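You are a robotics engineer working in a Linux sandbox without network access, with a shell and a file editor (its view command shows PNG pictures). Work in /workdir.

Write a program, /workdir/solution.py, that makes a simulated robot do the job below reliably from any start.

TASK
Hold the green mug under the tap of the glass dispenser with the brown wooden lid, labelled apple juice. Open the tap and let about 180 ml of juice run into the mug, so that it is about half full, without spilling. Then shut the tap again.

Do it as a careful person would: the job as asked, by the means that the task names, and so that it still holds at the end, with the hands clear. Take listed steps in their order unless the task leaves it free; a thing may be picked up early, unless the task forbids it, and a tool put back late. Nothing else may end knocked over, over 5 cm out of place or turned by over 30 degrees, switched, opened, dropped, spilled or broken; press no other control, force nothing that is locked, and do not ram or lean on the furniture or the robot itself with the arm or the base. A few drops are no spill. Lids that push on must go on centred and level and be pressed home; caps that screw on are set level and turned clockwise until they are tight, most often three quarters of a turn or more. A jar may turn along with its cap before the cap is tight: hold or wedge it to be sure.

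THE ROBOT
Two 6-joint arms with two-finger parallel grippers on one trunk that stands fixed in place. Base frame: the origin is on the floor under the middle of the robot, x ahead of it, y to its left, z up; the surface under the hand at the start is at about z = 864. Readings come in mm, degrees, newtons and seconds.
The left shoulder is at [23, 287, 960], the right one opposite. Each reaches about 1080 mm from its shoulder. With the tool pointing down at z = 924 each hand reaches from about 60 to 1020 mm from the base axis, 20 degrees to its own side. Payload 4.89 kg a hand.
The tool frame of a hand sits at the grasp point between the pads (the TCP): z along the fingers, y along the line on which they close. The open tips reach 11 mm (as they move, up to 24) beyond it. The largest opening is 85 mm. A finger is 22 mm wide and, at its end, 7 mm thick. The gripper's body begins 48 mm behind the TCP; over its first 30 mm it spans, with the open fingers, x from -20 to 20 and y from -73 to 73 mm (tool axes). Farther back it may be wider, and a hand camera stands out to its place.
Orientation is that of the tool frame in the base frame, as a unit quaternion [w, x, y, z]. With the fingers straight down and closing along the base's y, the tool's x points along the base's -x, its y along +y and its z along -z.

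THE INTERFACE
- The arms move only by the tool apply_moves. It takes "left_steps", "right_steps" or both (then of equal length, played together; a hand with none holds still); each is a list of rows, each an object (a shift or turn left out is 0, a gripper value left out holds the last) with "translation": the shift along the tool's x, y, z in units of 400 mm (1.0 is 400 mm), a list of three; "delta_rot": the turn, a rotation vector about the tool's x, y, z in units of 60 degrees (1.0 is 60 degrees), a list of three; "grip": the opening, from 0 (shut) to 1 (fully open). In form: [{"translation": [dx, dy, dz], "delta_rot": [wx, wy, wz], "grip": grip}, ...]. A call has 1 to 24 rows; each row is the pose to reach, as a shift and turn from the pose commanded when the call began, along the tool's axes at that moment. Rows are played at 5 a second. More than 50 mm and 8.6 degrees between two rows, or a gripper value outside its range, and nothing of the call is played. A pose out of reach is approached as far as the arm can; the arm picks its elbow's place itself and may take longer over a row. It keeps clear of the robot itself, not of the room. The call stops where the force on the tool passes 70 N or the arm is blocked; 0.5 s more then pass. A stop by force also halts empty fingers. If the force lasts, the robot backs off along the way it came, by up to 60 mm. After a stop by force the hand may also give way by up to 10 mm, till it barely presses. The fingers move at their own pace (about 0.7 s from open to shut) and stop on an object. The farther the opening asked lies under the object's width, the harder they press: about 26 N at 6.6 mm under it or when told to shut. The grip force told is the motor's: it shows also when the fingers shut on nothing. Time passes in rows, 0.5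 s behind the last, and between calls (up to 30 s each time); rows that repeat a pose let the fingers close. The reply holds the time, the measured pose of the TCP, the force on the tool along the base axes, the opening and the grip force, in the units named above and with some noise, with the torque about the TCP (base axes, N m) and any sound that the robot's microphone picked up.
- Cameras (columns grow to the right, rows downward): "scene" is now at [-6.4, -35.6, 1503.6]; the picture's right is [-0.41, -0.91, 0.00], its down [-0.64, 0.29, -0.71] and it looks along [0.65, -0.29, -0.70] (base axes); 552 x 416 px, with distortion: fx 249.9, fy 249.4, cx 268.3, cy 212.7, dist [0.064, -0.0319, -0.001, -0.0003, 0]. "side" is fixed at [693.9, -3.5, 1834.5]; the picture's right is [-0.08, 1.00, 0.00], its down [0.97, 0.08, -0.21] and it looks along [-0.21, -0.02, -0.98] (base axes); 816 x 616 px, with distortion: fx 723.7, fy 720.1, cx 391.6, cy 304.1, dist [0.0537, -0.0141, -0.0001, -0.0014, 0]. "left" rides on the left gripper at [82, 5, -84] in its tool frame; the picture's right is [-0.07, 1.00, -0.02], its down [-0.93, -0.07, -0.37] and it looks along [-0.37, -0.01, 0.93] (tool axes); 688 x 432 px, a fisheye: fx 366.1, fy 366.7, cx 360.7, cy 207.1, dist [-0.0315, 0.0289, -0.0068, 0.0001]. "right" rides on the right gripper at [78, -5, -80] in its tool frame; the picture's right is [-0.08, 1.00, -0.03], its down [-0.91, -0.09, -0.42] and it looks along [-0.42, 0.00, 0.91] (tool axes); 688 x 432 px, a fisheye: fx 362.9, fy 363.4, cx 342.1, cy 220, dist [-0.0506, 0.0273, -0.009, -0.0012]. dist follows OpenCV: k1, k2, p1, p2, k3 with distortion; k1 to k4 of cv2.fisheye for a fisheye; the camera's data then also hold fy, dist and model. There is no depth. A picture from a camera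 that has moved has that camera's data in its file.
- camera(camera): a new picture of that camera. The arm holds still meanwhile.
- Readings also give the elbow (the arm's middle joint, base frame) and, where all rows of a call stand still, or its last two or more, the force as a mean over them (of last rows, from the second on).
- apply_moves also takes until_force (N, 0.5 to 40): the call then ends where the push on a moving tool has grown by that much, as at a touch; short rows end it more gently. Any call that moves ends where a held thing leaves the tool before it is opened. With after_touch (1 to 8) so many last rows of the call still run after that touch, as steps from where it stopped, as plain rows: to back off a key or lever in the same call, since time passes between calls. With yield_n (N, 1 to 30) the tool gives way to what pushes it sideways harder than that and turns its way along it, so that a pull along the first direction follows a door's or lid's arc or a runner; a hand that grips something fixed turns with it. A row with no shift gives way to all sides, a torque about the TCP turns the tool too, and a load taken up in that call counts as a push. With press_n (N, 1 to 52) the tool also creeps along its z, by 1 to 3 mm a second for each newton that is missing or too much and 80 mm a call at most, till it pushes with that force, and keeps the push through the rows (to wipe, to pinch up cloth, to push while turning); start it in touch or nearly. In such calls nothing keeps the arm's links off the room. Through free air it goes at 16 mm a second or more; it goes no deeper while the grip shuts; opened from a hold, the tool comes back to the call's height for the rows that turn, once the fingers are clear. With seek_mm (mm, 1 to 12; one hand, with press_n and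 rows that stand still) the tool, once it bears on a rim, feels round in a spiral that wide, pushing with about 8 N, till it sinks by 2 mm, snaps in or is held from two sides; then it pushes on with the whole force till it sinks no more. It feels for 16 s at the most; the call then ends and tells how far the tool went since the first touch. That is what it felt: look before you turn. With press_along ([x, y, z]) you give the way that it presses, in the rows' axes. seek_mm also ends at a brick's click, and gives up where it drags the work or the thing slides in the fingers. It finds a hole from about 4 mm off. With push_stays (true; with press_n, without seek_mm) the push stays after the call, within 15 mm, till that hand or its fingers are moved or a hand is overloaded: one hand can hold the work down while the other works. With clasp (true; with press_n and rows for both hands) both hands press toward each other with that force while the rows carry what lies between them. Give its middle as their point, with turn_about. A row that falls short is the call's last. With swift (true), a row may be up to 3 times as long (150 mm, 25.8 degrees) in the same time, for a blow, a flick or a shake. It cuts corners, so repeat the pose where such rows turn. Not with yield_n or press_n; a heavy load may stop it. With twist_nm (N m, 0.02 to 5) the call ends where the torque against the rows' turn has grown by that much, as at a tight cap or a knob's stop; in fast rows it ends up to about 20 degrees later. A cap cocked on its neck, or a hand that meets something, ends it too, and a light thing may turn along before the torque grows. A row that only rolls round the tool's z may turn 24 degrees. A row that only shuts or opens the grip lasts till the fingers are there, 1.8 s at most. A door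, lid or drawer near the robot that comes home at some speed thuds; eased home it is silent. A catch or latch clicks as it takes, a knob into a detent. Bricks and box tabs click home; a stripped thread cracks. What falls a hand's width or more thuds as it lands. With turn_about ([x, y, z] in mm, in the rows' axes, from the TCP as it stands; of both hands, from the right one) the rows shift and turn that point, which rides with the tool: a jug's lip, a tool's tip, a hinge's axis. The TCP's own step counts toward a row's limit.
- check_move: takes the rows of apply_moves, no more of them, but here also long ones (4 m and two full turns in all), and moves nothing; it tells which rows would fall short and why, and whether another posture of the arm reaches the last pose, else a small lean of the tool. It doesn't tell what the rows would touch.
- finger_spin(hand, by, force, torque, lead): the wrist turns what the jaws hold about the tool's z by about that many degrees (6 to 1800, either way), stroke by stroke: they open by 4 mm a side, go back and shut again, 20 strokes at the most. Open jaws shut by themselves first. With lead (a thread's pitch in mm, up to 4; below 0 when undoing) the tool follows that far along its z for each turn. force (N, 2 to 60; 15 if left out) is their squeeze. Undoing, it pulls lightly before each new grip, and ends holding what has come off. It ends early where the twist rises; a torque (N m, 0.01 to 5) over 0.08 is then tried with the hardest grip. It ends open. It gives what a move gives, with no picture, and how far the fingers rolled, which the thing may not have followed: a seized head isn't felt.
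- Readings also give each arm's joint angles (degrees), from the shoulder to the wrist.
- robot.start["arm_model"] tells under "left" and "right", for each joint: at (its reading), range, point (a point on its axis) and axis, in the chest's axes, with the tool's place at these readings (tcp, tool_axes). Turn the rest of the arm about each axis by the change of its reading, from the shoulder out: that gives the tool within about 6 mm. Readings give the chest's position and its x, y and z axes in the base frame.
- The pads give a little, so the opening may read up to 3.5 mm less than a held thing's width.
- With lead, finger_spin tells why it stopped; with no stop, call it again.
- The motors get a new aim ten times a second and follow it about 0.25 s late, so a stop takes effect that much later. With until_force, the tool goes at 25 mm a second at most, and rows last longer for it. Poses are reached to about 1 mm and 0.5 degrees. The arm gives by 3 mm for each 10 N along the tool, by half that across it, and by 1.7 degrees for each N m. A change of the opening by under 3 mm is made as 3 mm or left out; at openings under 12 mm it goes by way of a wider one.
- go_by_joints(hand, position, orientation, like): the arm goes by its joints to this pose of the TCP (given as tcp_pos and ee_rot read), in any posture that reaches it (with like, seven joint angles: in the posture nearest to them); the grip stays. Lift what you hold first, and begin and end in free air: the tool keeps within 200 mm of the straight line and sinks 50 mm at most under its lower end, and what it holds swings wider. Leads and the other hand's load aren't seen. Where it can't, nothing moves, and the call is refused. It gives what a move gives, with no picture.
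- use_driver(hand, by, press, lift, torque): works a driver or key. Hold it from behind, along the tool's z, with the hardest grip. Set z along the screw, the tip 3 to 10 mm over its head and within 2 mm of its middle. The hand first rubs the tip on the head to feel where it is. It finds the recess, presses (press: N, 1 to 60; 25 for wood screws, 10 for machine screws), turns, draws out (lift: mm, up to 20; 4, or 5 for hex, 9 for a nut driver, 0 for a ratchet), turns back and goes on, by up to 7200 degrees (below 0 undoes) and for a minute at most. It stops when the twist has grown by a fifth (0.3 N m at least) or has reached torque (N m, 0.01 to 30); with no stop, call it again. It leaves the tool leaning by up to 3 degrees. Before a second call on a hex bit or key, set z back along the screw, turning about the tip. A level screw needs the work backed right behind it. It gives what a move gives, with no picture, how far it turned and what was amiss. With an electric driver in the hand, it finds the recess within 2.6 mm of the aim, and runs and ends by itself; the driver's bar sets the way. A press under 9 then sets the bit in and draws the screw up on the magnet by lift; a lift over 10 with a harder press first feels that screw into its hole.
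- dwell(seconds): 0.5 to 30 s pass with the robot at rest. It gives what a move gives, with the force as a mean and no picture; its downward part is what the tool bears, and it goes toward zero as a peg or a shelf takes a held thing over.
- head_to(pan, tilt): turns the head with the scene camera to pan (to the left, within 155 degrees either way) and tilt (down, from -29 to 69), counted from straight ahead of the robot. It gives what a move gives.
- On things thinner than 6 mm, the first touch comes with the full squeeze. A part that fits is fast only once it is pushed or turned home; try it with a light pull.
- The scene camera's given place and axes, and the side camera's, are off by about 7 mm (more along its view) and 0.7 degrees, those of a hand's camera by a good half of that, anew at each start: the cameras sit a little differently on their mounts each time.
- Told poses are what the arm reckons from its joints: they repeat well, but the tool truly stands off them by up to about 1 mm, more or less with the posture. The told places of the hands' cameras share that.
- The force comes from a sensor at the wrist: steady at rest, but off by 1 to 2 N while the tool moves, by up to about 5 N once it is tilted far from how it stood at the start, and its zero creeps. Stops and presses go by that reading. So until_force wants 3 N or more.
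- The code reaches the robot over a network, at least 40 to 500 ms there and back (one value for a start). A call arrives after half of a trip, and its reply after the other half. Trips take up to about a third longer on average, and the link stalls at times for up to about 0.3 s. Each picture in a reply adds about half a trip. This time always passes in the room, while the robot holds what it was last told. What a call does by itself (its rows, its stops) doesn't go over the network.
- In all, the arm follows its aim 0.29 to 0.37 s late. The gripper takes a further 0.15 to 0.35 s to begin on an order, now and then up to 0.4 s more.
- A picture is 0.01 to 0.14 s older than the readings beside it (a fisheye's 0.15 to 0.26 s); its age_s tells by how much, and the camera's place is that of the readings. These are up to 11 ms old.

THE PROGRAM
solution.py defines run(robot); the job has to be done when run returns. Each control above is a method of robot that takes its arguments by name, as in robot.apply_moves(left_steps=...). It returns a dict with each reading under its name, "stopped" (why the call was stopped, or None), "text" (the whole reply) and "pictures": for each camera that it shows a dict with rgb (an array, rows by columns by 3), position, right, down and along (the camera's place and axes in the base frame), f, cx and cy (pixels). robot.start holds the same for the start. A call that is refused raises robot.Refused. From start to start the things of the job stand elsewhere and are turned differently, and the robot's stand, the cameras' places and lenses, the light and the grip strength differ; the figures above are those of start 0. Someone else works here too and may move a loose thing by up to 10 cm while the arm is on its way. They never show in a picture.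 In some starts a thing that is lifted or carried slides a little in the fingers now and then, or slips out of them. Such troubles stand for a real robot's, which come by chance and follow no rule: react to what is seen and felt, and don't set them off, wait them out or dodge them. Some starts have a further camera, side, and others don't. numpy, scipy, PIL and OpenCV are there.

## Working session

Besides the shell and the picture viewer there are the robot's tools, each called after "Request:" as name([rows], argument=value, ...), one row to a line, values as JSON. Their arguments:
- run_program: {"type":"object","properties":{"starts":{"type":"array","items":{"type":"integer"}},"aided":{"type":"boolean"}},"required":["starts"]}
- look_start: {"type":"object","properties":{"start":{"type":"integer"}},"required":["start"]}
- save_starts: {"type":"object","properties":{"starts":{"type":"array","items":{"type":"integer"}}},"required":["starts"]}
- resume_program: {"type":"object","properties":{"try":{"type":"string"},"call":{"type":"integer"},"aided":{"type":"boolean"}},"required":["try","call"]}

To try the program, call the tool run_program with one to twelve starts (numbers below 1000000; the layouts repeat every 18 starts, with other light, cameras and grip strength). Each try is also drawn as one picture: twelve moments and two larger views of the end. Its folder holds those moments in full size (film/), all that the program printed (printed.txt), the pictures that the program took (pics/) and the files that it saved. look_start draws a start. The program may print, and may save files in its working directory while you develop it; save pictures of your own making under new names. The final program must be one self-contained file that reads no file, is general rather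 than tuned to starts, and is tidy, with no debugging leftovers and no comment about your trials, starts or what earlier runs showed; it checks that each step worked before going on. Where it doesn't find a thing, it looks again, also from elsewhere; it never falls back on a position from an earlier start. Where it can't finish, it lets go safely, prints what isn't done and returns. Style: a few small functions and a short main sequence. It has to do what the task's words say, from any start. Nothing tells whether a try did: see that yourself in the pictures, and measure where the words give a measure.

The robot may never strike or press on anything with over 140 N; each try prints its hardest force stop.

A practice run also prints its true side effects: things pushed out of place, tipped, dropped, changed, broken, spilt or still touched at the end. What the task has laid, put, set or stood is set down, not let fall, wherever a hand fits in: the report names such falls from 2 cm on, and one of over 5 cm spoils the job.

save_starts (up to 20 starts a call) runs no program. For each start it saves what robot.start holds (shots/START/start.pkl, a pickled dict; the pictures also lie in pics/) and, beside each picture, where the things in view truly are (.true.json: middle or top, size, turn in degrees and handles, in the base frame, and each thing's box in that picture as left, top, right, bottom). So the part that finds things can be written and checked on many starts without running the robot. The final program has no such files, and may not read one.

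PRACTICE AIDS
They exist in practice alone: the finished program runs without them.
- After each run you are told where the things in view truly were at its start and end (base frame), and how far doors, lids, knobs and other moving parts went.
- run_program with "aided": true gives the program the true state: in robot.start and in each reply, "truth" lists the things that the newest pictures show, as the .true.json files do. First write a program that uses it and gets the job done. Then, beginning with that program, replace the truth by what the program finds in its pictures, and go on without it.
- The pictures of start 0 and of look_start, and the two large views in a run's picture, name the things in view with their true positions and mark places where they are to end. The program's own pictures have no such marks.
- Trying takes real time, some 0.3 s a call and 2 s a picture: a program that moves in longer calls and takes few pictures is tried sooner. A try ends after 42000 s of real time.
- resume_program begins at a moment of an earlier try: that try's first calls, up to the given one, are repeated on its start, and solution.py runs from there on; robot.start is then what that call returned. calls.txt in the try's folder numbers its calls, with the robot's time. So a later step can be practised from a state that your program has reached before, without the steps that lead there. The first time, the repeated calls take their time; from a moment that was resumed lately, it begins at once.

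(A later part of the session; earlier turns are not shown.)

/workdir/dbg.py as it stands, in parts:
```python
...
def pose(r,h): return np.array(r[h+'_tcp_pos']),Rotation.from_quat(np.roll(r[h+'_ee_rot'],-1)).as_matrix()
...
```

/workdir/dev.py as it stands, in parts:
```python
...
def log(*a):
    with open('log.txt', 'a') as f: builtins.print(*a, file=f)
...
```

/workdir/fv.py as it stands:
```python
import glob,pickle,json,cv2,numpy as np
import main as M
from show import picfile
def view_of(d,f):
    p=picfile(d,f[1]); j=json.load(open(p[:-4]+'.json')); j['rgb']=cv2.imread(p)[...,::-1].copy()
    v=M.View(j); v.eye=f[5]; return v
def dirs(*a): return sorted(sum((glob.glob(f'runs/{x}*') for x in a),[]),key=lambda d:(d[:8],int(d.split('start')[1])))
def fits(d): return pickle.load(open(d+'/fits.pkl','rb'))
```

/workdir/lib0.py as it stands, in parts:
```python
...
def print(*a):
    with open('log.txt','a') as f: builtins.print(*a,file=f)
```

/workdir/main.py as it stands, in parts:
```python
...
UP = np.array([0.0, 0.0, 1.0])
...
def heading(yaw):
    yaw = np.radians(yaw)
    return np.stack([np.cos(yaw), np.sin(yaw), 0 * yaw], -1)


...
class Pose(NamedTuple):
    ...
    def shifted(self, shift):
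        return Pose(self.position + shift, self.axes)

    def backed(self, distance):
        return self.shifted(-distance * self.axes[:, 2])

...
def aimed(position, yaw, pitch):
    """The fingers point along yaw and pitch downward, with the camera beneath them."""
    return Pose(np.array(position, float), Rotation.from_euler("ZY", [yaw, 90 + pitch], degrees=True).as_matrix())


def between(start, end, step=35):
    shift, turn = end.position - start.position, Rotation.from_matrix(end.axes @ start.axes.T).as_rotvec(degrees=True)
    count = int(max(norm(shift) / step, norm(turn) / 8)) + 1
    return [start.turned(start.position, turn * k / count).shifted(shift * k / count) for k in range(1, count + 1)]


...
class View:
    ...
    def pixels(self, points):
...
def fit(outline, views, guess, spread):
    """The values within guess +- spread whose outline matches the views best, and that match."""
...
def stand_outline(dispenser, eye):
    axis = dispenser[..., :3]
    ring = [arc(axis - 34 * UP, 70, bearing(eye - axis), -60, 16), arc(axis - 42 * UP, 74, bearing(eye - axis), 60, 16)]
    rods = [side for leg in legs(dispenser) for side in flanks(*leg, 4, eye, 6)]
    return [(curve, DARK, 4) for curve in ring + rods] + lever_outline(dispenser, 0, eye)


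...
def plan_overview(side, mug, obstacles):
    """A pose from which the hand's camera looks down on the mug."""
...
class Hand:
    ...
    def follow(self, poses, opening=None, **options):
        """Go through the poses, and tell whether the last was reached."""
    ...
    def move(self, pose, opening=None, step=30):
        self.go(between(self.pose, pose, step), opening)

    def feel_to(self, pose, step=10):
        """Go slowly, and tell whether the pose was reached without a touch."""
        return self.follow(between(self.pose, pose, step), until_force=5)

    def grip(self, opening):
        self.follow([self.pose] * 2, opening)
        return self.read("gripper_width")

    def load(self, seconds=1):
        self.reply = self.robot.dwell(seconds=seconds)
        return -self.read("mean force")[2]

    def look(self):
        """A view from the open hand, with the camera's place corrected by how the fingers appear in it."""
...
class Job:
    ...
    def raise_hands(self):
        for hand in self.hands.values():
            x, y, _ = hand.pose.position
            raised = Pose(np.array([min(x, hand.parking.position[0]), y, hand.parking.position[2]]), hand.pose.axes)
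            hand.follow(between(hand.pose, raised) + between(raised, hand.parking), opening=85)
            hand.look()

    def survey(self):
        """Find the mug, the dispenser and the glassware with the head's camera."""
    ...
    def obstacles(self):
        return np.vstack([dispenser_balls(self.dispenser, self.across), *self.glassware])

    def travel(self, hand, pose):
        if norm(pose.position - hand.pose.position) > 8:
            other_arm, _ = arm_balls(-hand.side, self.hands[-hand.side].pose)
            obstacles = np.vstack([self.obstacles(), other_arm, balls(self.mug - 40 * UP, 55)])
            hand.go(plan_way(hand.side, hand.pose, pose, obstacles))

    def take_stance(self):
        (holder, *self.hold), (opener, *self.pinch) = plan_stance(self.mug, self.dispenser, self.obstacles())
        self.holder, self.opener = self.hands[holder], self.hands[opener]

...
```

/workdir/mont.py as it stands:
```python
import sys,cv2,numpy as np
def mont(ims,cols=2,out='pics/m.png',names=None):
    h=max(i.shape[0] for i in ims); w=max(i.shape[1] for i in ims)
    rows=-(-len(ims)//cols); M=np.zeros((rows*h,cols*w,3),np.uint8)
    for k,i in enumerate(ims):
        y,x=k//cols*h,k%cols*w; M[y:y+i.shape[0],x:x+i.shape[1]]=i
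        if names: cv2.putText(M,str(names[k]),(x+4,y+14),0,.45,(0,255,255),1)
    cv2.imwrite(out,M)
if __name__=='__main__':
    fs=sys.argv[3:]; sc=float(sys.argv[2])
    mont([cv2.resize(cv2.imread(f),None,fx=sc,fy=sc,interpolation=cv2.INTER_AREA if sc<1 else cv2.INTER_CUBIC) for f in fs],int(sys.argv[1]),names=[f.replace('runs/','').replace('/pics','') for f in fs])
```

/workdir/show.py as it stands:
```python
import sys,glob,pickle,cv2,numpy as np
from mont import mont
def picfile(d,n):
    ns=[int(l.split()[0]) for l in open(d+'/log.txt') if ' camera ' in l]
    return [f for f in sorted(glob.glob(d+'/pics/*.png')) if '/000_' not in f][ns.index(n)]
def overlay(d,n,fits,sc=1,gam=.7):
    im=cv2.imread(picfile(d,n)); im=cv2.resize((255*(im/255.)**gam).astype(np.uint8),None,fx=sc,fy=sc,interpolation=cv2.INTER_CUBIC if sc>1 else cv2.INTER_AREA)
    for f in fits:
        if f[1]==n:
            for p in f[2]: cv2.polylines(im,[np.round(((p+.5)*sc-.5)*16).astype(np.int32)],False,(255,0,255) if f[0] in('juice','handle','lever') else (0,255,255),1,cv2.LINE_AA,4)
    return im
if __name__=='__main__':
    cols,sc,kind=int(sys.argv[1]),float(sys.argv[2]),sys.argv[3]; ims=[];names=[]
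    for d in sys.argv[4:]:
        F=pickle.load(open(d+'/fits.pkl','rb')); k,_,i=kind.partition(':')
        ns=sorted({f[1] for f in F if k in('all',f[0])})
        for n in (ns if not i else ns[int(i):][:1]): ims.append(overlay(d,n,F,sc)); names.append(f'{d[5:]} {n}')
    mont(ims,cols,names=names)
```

```bash
cd /workdir && cat > t13.py <<'E'
from fv import *
from main import *
from mont import mont
np.set_printoptions(suppress=True,precision=0,linewidth=200)
ims=[];names=[]
for d in dirs('013','014','016'):
    F=fits(d); f=max((f for f in F if f[0]=='dispenser'),key=lambda f:f[4]); v=view_of(d,f); D=f[3]
    across=fit(partial(edge_outline,864),[v],[0,400],[70,350])[0][0]
    t=time.time(); x,m=fit(stand_outline,[v],[*(D[:3]+310*heading(across+90)),across],[110,110,3,70])
    print(d[5:],x,round(m,2),round((x-D)[:3]@heading(across)),round((x-D)[:3]@heading(across+90)),round(x[3]-across),round(time.time()-t,1))
    im=cv2.resize(v.picture['rgb'][...,::-1],None,fx=2,fy=2,interpolation=cv2.INTER_CUBIC)
    for e in stand_outline(x[None,None],v.eye): cv2.polylines(im,[np.round((v.pixels(e[0]).reshape(-1,2)*2+.5)*16).astype(np.int32)],False,(0,255,255),1,cv2.LINE_AA,4)
    c=(v.pixels(x[:3]+20*UP)*2).astype(int)+150; im=cv2.copyMakeBorder(im,150,150,150,150,0)
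    ims.append(im[c[1]-140:c[1]+120,c[0]-90:c[0]+90]); names.append(d[14:])
mont(ims,8,names=names)
E
python3 t13.py
```

```text
013_start1 [ 691.  205. 1038.  -57.] 0.54 -71 252 -52 0.5
013_start3 [ 951.  381. 1040.   19.] 0.62 -19 299 25 0.3
013_start4 [ 913.   13. 1037.    9.] 0.6 -29 285 9 0.3
013_start6 [ 959.  428. 1041.    0.] 0.71 -44 328 6 0.3
013_start7 [ 577.  294. 1038.  -28.] 0.67 -54 283 -35 0.4
013_start11 [1151.   28. 1060.  -70.] 0.43 -45 253 -31 0.4
013_start15 [ 619.  575. 1038.   12.] 0.6 -25 283 8 0.4
013_start16 [ 963.  414. 1040.   78.] 0.58 38 293 38 0.4
014_start0 [ 788.  198. 1056.  -34.] 0.58 -43 328 -35 0.4
014_start2 [ 645.  231. 1037.    2.] 0.66 -42 279 2 0.4
014_start5 [ 550.  306. 1062.  -48.] 0.55 -75 327 -45 0.4
014_start8 [ 619.  247. 1047.  -16.] 0.68 -50 268 -15 0.4
014_start9 [ 725.  305. 1047.  -24.] 0.63 -38 360 -24 0.3
014_start10 [ 666.  576. 1055.   49.] 0.67 -30 343 42 0.4
014_start12 [ 698.  101. 1066.  -21.] 0.63 -6 352 -16 0.4
014_start14 [ 721.  318. 1058.    3.] 0.65 37 276 3 0.4
014_start17 [ 654.  251. 1060.  -29.] 0.66 -22 272 -32 0.3
014_start49 [ 664.  340. 1039.  -39.] 0.57 -34 302 -43 0.4
016_start16 [ 962.  414. 1040.   78.] 0.58 38 293 38 0.4
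016_start34 [ 956.  429. 1054.   83.] 0.56 36 299 42 0.4
016_start52 [ 942.  419. 1041.   84.] 0.59 37 292 43 0.4
016_start70 [ 953.  441. 1040.   84.] 0.53 38 296 42 0.5
016_start88 [ 937.  426. 1043.   83.] 0.65 37 287 43 0.4
016_start106 [ 959.  441. 1043.   84.] 0.45 38 293 43 0.4
```

View /workdir/pics/m.png

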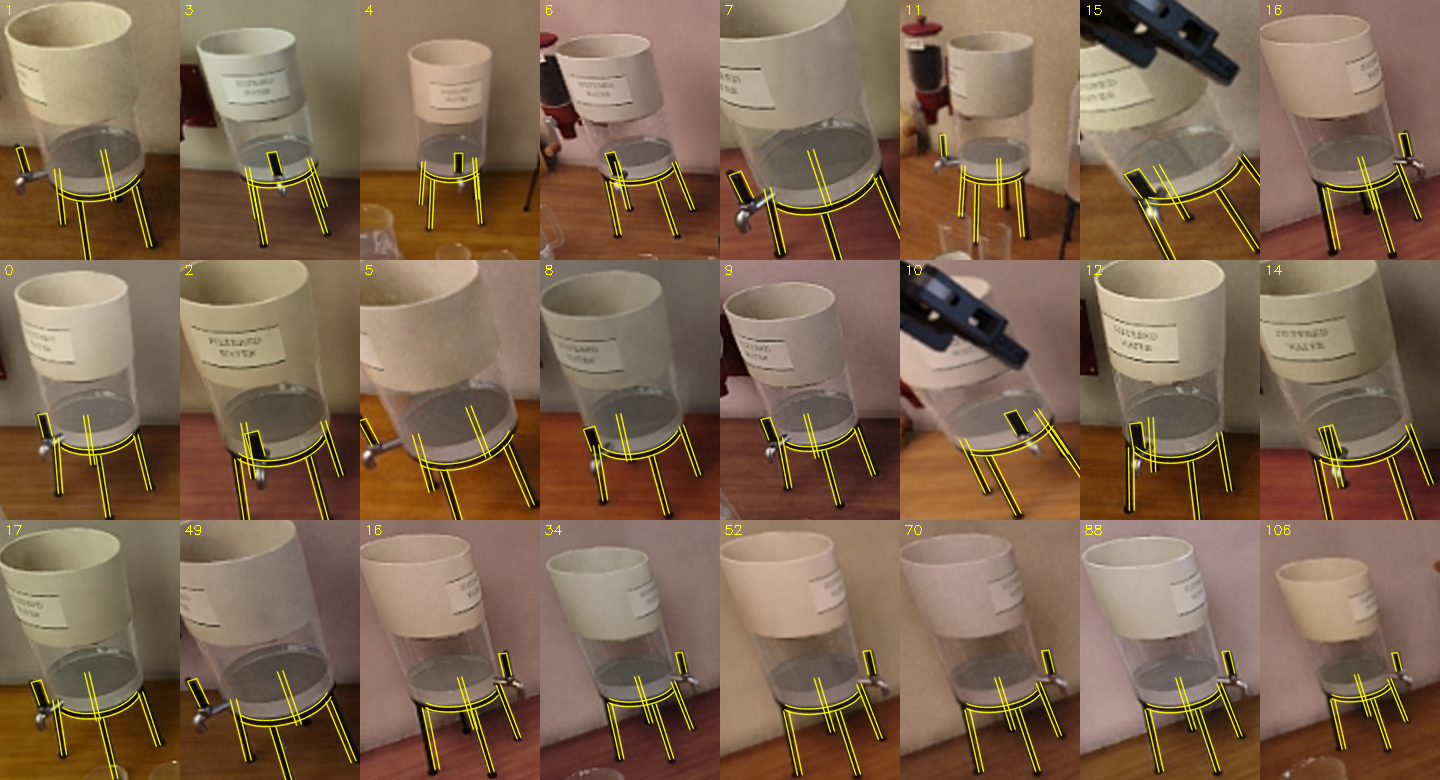

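```bash
cd /workdir && grep -m1 handle runs/016_start*/log.txt; cat > x2.py <<'E'

def _run(robot):
    job = Job(robot); job.raise_hands(); job.survey(); job.take_stance()
    hand = job.hands[-1]; obstacles = job.obstacles()
    job.travel(hand, plan_overview(hand.side, job.mug, obstacles)); hand.look()
    def true():
        hand.load(.5); m = [t for t in hand.reply['truth'] if t['name'] == 'mug'][0]
        return np.array(m['centre']) - Rotation.from_euler('z', m['yaw'], degrees=True).apply([13, -4, 0]) + [0, 0, 45], m['yaw'] - 35
    def tell(s):
        m = [t for t in hand.reply['truth'] if t['name'] == 'mug']
        log('    >', s, m and (m[0]['centre'], m[0]['yaw'], m[0]['tilt'], m[0]['foot_top_z']), hand.reply['right_ft_torque'], hand.reply['right_contact_force'], hand.reply['right_gripper_width'], hand.reply['right_grasp_force'])
    G = lambda: aimed(job.mug + 72 * heading(handle) - depth * UP, handle + 180, 44)
    for depth in (30, 44):
        job.mug, handle = true(); job.travel(hand, G().backed(80)); hand.look(); job.mug, handle = true()
        hand.move(G().backed(50), opening=45); hand.feel_to(G()); hand.load(); tell('at')
        hand.grip(0)
        hand.move(G().shifted(15 * UP), step=6); hand.load(); tell('lifted')
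        for k in range(2):
            hand.follow(between(hand.pose, G().shifted(15 * UP + [25, 25, 0]), 8))
            hand.follow(between(hand.pose, G().shifted(15 * UP), 8))
        hand.load(20); tell('later'); robot.camera(camera='right')
        hand.feel_to(hand.pose.shifted(-23 * UP), step=1.5); hand.grip(85)
        hand.move(hand.pose.backed(80))
E
cat main.py dev.py x2.py > solution.py
```

```text
runs/016_start106/log.txt:  fit7 handle [-177.5] 0.31 
runs/016_start16/log.txt:  fit8 handle [-177.9] 0.57 
runs/016_start34/log.txt:  fit7 handle [-177.3] 0.26 
runs/016_start52/log.txt:  fit8 handle [-178.] 0.45 
runs/016_start70/log.txt:  fit6 handle [-177.6] 0.46 
runs/016_start88/log.txt:  fit6 handle [-177.9] 0.37 
```

Request:
run_program(starts=[16,34,52,70], aided=true)

```text
start 16: the program ran to its end; ended at 122 s after 51 calls; force stops 0; side effects: juice glass was pushed out of place; picture: runs/017_start16/film.png
truly, at the start (base frame, mm): mug middle [908.0, -24.0, 899.0], turned -141.0 degrees; water jug middle [586.0, 363.0, 938.0], turned -99.0 degrees; juice glass middle [689.0, 146.0, 903.0], turned -168.0 degrees
truly, at the end (base frame, mm): mug middle [893.0, 66.0, 899.0], turned -120.0 degrees; juice glass middle [754.0, 165.0, 903.0], turned -152.0 degrees; juice glass middle [688.0, 146.0, 903.0], turned -168.0 degrees; mini cherry jam middle [1008.0, -118.0, 878.0], turned -34.0 degrees; juice dispenser tap middle [1012.0, 189.0, 1061.0], turned to 0.0 degrees (shut 0.0, open 60.0); mini cherry jam middle [1048.0, -86.0, 878.0], turned -34.0 degrees; mini apricot jam middle [1053.0, -174.0, 878.0], turned -51.0 degrees; water filter tap middle [945.0, 324.0, 1061.0], turned to 0.0 degrees (shut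 0.0, open 60.0); buffet top drawer middle [855.0, 182.0, 661.0], slid to 0.0 (shut 0.0, open 380.0); mini apricot jam middle [1093.0, -143.0, 878.0], turned -68.0 degrees; juice dispenser middle [1090.0, 183.0, 1033.0], turned -95.0 degrees; jam tray middle [1103.0, -178.0, 863.0], turned -51.0 degrees; mini honey middle [1095.0, -228.0, 878.0], turned -26.0 degrees; water jug middle [586.0, 363.0, 938.0], turned -99.0 degrees; mini honey middle [1136.0, -197.0, 878.0], turned -64.0 degrees; juice dispenser lid middle [1117.0, 181.0, 1225.0], turned -95.0 degrees
truly, parts that move: juice dispenser tap turns from 0 (shut) to 60 (open) degrees: 0 at the start, 0 to 0 on the way, 0 at the end; water filter tap turns from 0 (shut) to 60 (open) degrees: 0 at the start, 0 to 0 on the way, 0 at the end; buffet top drawer slides from 0 (shut) to 380 (open) mm: 0 at the start, 0 to 0 on the way, 0 at the end

start 34: the program ran to its end; ended at 118 s after 51 calls; force stops 0; side effects: mug tipped; picture: runs/017_start34/film.png
truly, at the start (base frame, mm): mug middle [908.0, -24.0, 899.0], turned -141.0 degrees
truly, at the end (base frame, mm): mug middle [986.0, 99.0, 890.0], turned -40.0 degrees; mini cherry jam middle [1008.0, -117.0, 878.0], turned -34.0 degrees; mini cherry jam middle [1048.0, -86.0, 878.0], turned -34.0 degrees; mini apricot jam middle [1053.0, -174.0, 878.0], turned -51.0 degrees; mini apricot jam middle [1092.0, -142.0, 878.0], turned -68.0 degrees; juice glass middle [775.0, 61.0, 903.0], turned -158.0 degrees; jam tray middle [1103.0, -177.0, 863.0], turned -51.0 degrees; mini honey middle [1095.0, -228.0, 878.0], turned -26.0 degrees; mini honey middle [1136.0, -196.0, 878.0], turned -64.0 degrees; juice dispenser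 tap middle [1012.0, 189.0, 1061.0], turned to 0.0 degrees (shut 0.0, open 60.0); mini plum jam middle [1140.0, -282.0, 878.0], turned -50.0 degrees; juice dispenser middle [1090.0, 183.0, 1033.0], turned -95.0 degrees; mini plum jam middle [1181.0, -250.0, 878.0], turned -38.0 degrees; juice glass middle [689.0, 146.0, 903.0], turned -168.0 degrees; buffet top drawer middle [855.0, 182.0, 661.0], slid to 0.0 (shut 0.0, open 380.0); maple syrup pump middle [1281.0, 98.0, 1030.0], slid to -0.0 (shut 0.0, open 13.0)
truly, parts that move: juice dispenser tap turns from 0 (shut) to 60 (open) degrees: 0 at the start, 0 to 0 on the way, 0 at the end; water filter tap turns from 0 (shut) to 60 (open) degrees: 0 at the start, 0 to 0 on the way, 0 at the end; buffet top drawer slides from 0 (shut) to 380 (open) mm: 0 at the start, 0 to 0 on the way, 0 at the end; maple syrup pump slides from 0 (shut) to 13 (open) mm: -0 at the start, -0 to -0 on the way, -0 at the end

start 52: the program ran to its end; ended at 128 s after 51 calls; force stops 0; side effects: none; picture: runs/017_start52/film.png
truly, at the start (base frame, mm): mug middle [908.0, -24.0, 899.0], turned -141.0 degrees
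truly, at the end (base frame, mm): mug middle [866.0, 5.0, 899.0], turned -129.0 degrees; juice glass middle [789.0, 94.0, 903.0], turned -153.0 degrees; juice glass middle [689.0, 146.0, 903.0], turned -168.0 degrees; mini cherry jam middle [1009.0, -118.0, 878.0], turned -34.0 degrees; mini cherry jam middle [1049.0, -86.0, 878.0], turned -34.0 degrees; mini apricot jam middle [1053.0, -173.0, 878.0], turned -51.0 degrees; juice dispenser tap middle [1012.0, 189.0, 1061.0], turned to 0.0 degrees (shut 0.0, open 60.0); mini apricot jam middle [1093.0, -142.0, 878.0], turned -68.0 degrees; buffet top drawer middle [855.0, 182.0, 661.0], slid to 0.0 (shut 0.0, open 380.0); jam tray middle [1103.0, -177.0, 863.0], turned -51.0 degrees; mini honey middle [1095.0, -228.0, 878.0], turned -26.0 degrees; water filter tap middle [945.0, 324.0, 1061.0], turned to 0.0 degrees (shut 0.0, open 60.0); juice dispenser middle [1090.0, 183.0, 1033.0], turned -95.0 degrees; mini honey middle [1136.0, -196.0, 878.0], turned -64.0 degrees; water jug middle [586.0, 363.0, 938.0], turned -99.0 degrees
truly, parts that move: juice dispenser tap turns from 0 (shut) to 60 (open) degrees: 0 at the start, 0 to 0 on the way, 0 at the end; water filter tap turns from 0 (shut) to 60 (open) degrees: 0 at the start, 0 to 0 on the way, 0 at the end; buffet top drawer slides from 0 (shut) to 380 (open) mm: 0 at the start, 0 to 0 on the way, 0 at the end

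start 70: the program ran to its end; ended at 127 s after 51 calls; force stops 0; side effects: juice glass is still touched; picture: runs/017_start70/film.png
truly, at the start (base frame, mm): mug middle [908.0, -24.0, 899.0], turned -141.0 degrees
truly, at the end (base frame, mm): mug middle [966.0, -20.0, 899.0], turned -142.0 degrees; juice glass middle [773.0, 58.0, 903.0], turned -164.0 degrees; juice glass middle [689.0, 146.0, 903.0], turned -168.0 degrees; mini cherry jam middle [1007.0, -116.0, 878.0], turned -34.0 degrees; mini cherry jam middle [1048.0, -86.0, 878.0], turned -34.0 degrees; mini apricot jam middle [1053.0, -174.0, 878.0], turned -51.0 degrees; mini apricot jam middle [1092.0, -143.0, 878.0], turned -68.0 degrees; juice dispenser tap middle [1012.0, 189.0, 1061.0], turned to 0.0 degrees (shut 0.0, open 60.0); jam tray middle [1103.0, -177.0, 863.0], turned -51.0 degrees; buffet top drawer middle [855.0, 182.0, 661.0], slid to 0.0 (shut 0.0, open 380.0); mini honey middle [1094.0, -228.0, 878.0], turned -26.0 degrees; mini honey middle [1136.0, -196.0, 878.0], turned -64.0 degrees; juice dispenser middle [1090.0, 183.0, 1033.0], turned -95.0 degrees; water filter tap middle [945.0, 324.0, 1061.0], turned to 0.0 degrees (shut 0.0, open 60.0); mini plum jam middle [1140.0, -282.0, 878.0], turned -50.0 degrees; mini plum jam middle [1181.0, -250.0, 878.0], turned -38.0 degrees
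truly, parts that move: juice dispenser tap turns from 0 (shut) to 60 (open) degrees: 0 at the start, 0 to 0 on the way, 0 at the end; water filter tap turns from 0 (shut) to 60 (open) degrees: 0 at the start, 0 to 0 on the way, 0 at the end; buffet top drawer slides from 0 (shut) to 380 (open) mm: 0 at the start, 0 to 0 on the way, 0 at the end
```

```bash
cd /workdir && grep '    >' runs/017_start*/log.txt | cut -c15-17,29-
```

```text
16/ > at ([893.0, 67.0, 899.0], -120.0, 0, [853.0, 945.0]) [-0.03, 0.11, -0.02] [-0.3, -0.3, 1.7] 45.2 0.1
16/ > lifted ([893.0, 67.0, 914.0], -120.0, 0, [867.0, 960.0]) [-0.03, 0.21, 0.02] [0.4, -0.4, -2.6] 10.8 42.5
16/ > later ([892.0, 66.0, 911.0], -120.0, 4, [861.0, 961.0]) [-0.18, 0.28, -0.09] [0.2, 0.7, -1.7] 10.8 43.1
16/ > at ([891.0, 66.0, 899.0], -120.0, 0, [853.0, 945.0]) [-0.01, -0.01, -0.05] [-0.4, -0.1, 0.5] 45.2 0.0
16/ > lifted ([892.0, 67.0, 914.0], -119.0, 0, [868.0, 960.0]) [-0.11, 0.18, -0.05] [0.0, 0.1, -2.6] 10.8 42.4
16/ > later ([893.0, 66.0, 899.0], -120.0, 0, [853.0, 945.0]) [0.12, -0.2, -0.05] [0.6, 0.2, 4.3] 10.8 43.0
34/ > at ([982.0, 32.0, 890.0], -130.0, 89, [839.0, 941.0]) [-0.11, -0.08, -0.17] [-2.0, 1.4, 1.5] 45.2 0.1
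34/ > lifted ([981.0, 61.0, 910.0], -77.0, 90, [862.0, 957.0]) [-0.16, -0.05, -0.18] [-2.0, 1.3, -0.6] 4.0 29.3
34/ > later ([981.0, 61.0, 910.0], -77.0, 91, [862.0, 958.0]) [-0.2, -0.05, -0.22] [-2.4, 1.7, -0.4] 4.0 29.4
34/ > at ([984.0, 63.0, 890.0], -72.0, 89, [839.0, 941.0]) [-0.09, -0.15, -0.15] [-1.5, 0.9, 0.3] 44.8 0.1
34/ > lifted ([985.0, 93.0, 890.0], -41.0, 89, [839.0, 941.0]) [-0.05, -0.17, -0.16] [-1.5, 0.8, 0.0] 0.0 23.9
34/ > later ([986.0, 99.0, 890.0], -40.0, 89, [839.0, 941.0]) [-0.1, -0.19, -0.21] [-1.9, 1.4, -0.1] 0.0 23.6
52/ > at ([866.0, 5.0, 899.0], -129.0, 0, [853.0, 945.0]) [-0.17, -0.17, -0.22] [-2.8, 1.2, 0.5] 45.1 0.0
52/ > lifted ([866.0, 5.0, 913.0], -129.0, 0, [867.0, 960.0]) [-0.24, -0.01, -0.3] [-1.9, 2.0, -3.7] 10.8 46.5
52/ > later ([866.0, 5.0, 914.0], -129.0, 0, [867.0, 960.0]) [-0.23, -0.07, -0.3] [-2.8, 1.9, -3.5] 10.8 46.6
52/ > at ([866.0, 5.0, 899.0], -129.0, 0, [853.0, 945.0]) [-0.13, -0.15, -0.22] [-2.4, 1.2, 0.4] 45.1 0.0
52/ > lifted ([866.0, 5.0, 913.0], -129.0, 1, [866.0, 960.0]) [-0.17, -0.02, -0.24] [-2.4, 1.1, -3.5] 10.8 46.6
52/ > later ([867.0, 5.0, 910.0], -129.0, 5, [858.0, 962.0]) [-0.25, 0.02, -0.3] [-2.8, 1.8, -2.6] 10.8 47.2
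70/ > at ([908.0, -24.0, 899.0], -141.0, 0, [853.0, 945.0]) [0.26, 0.26, 0.11] [0.3, -2.6, 3.7] 45.2 0.0
70/ > lifted ([921.0, -23.0, 903.0], -141.0, 1, [856.0, 950.0]) [0.13, 0.49, 0.19] [-0.7, -1.9, -2.2] 10.8 89.5
70/ > later ([920.0, -23.0, 903.0], -141.0, 1, [856.0, 950.0]) [0.05, 0.61, 0.09] [-0.4, -0.9, -1.6] 10.8 89.6
70/ > at ([921.0, -23.0, 899.0], -141.0, 0, [853.0, 945.0]) [0.08, 0.19, 0.09] [-0.7, -1.0, 1.9] 45.2 0.1
70/ > lifted ([966.0, -20.0, 899.0], -142.0, 0, [853.0, 945.0]) [0.05, 0.14, 0.09] [-1.3, -0.8, 1.9] 0.0 56.6
70/ > later ([966.0, -20.0, 899.0], -142.0, 0, [853.0, 945.0]) [0.09, 0.18, 0.11] [-0.7, -1.0, 1.7] 0.0 55.7
```

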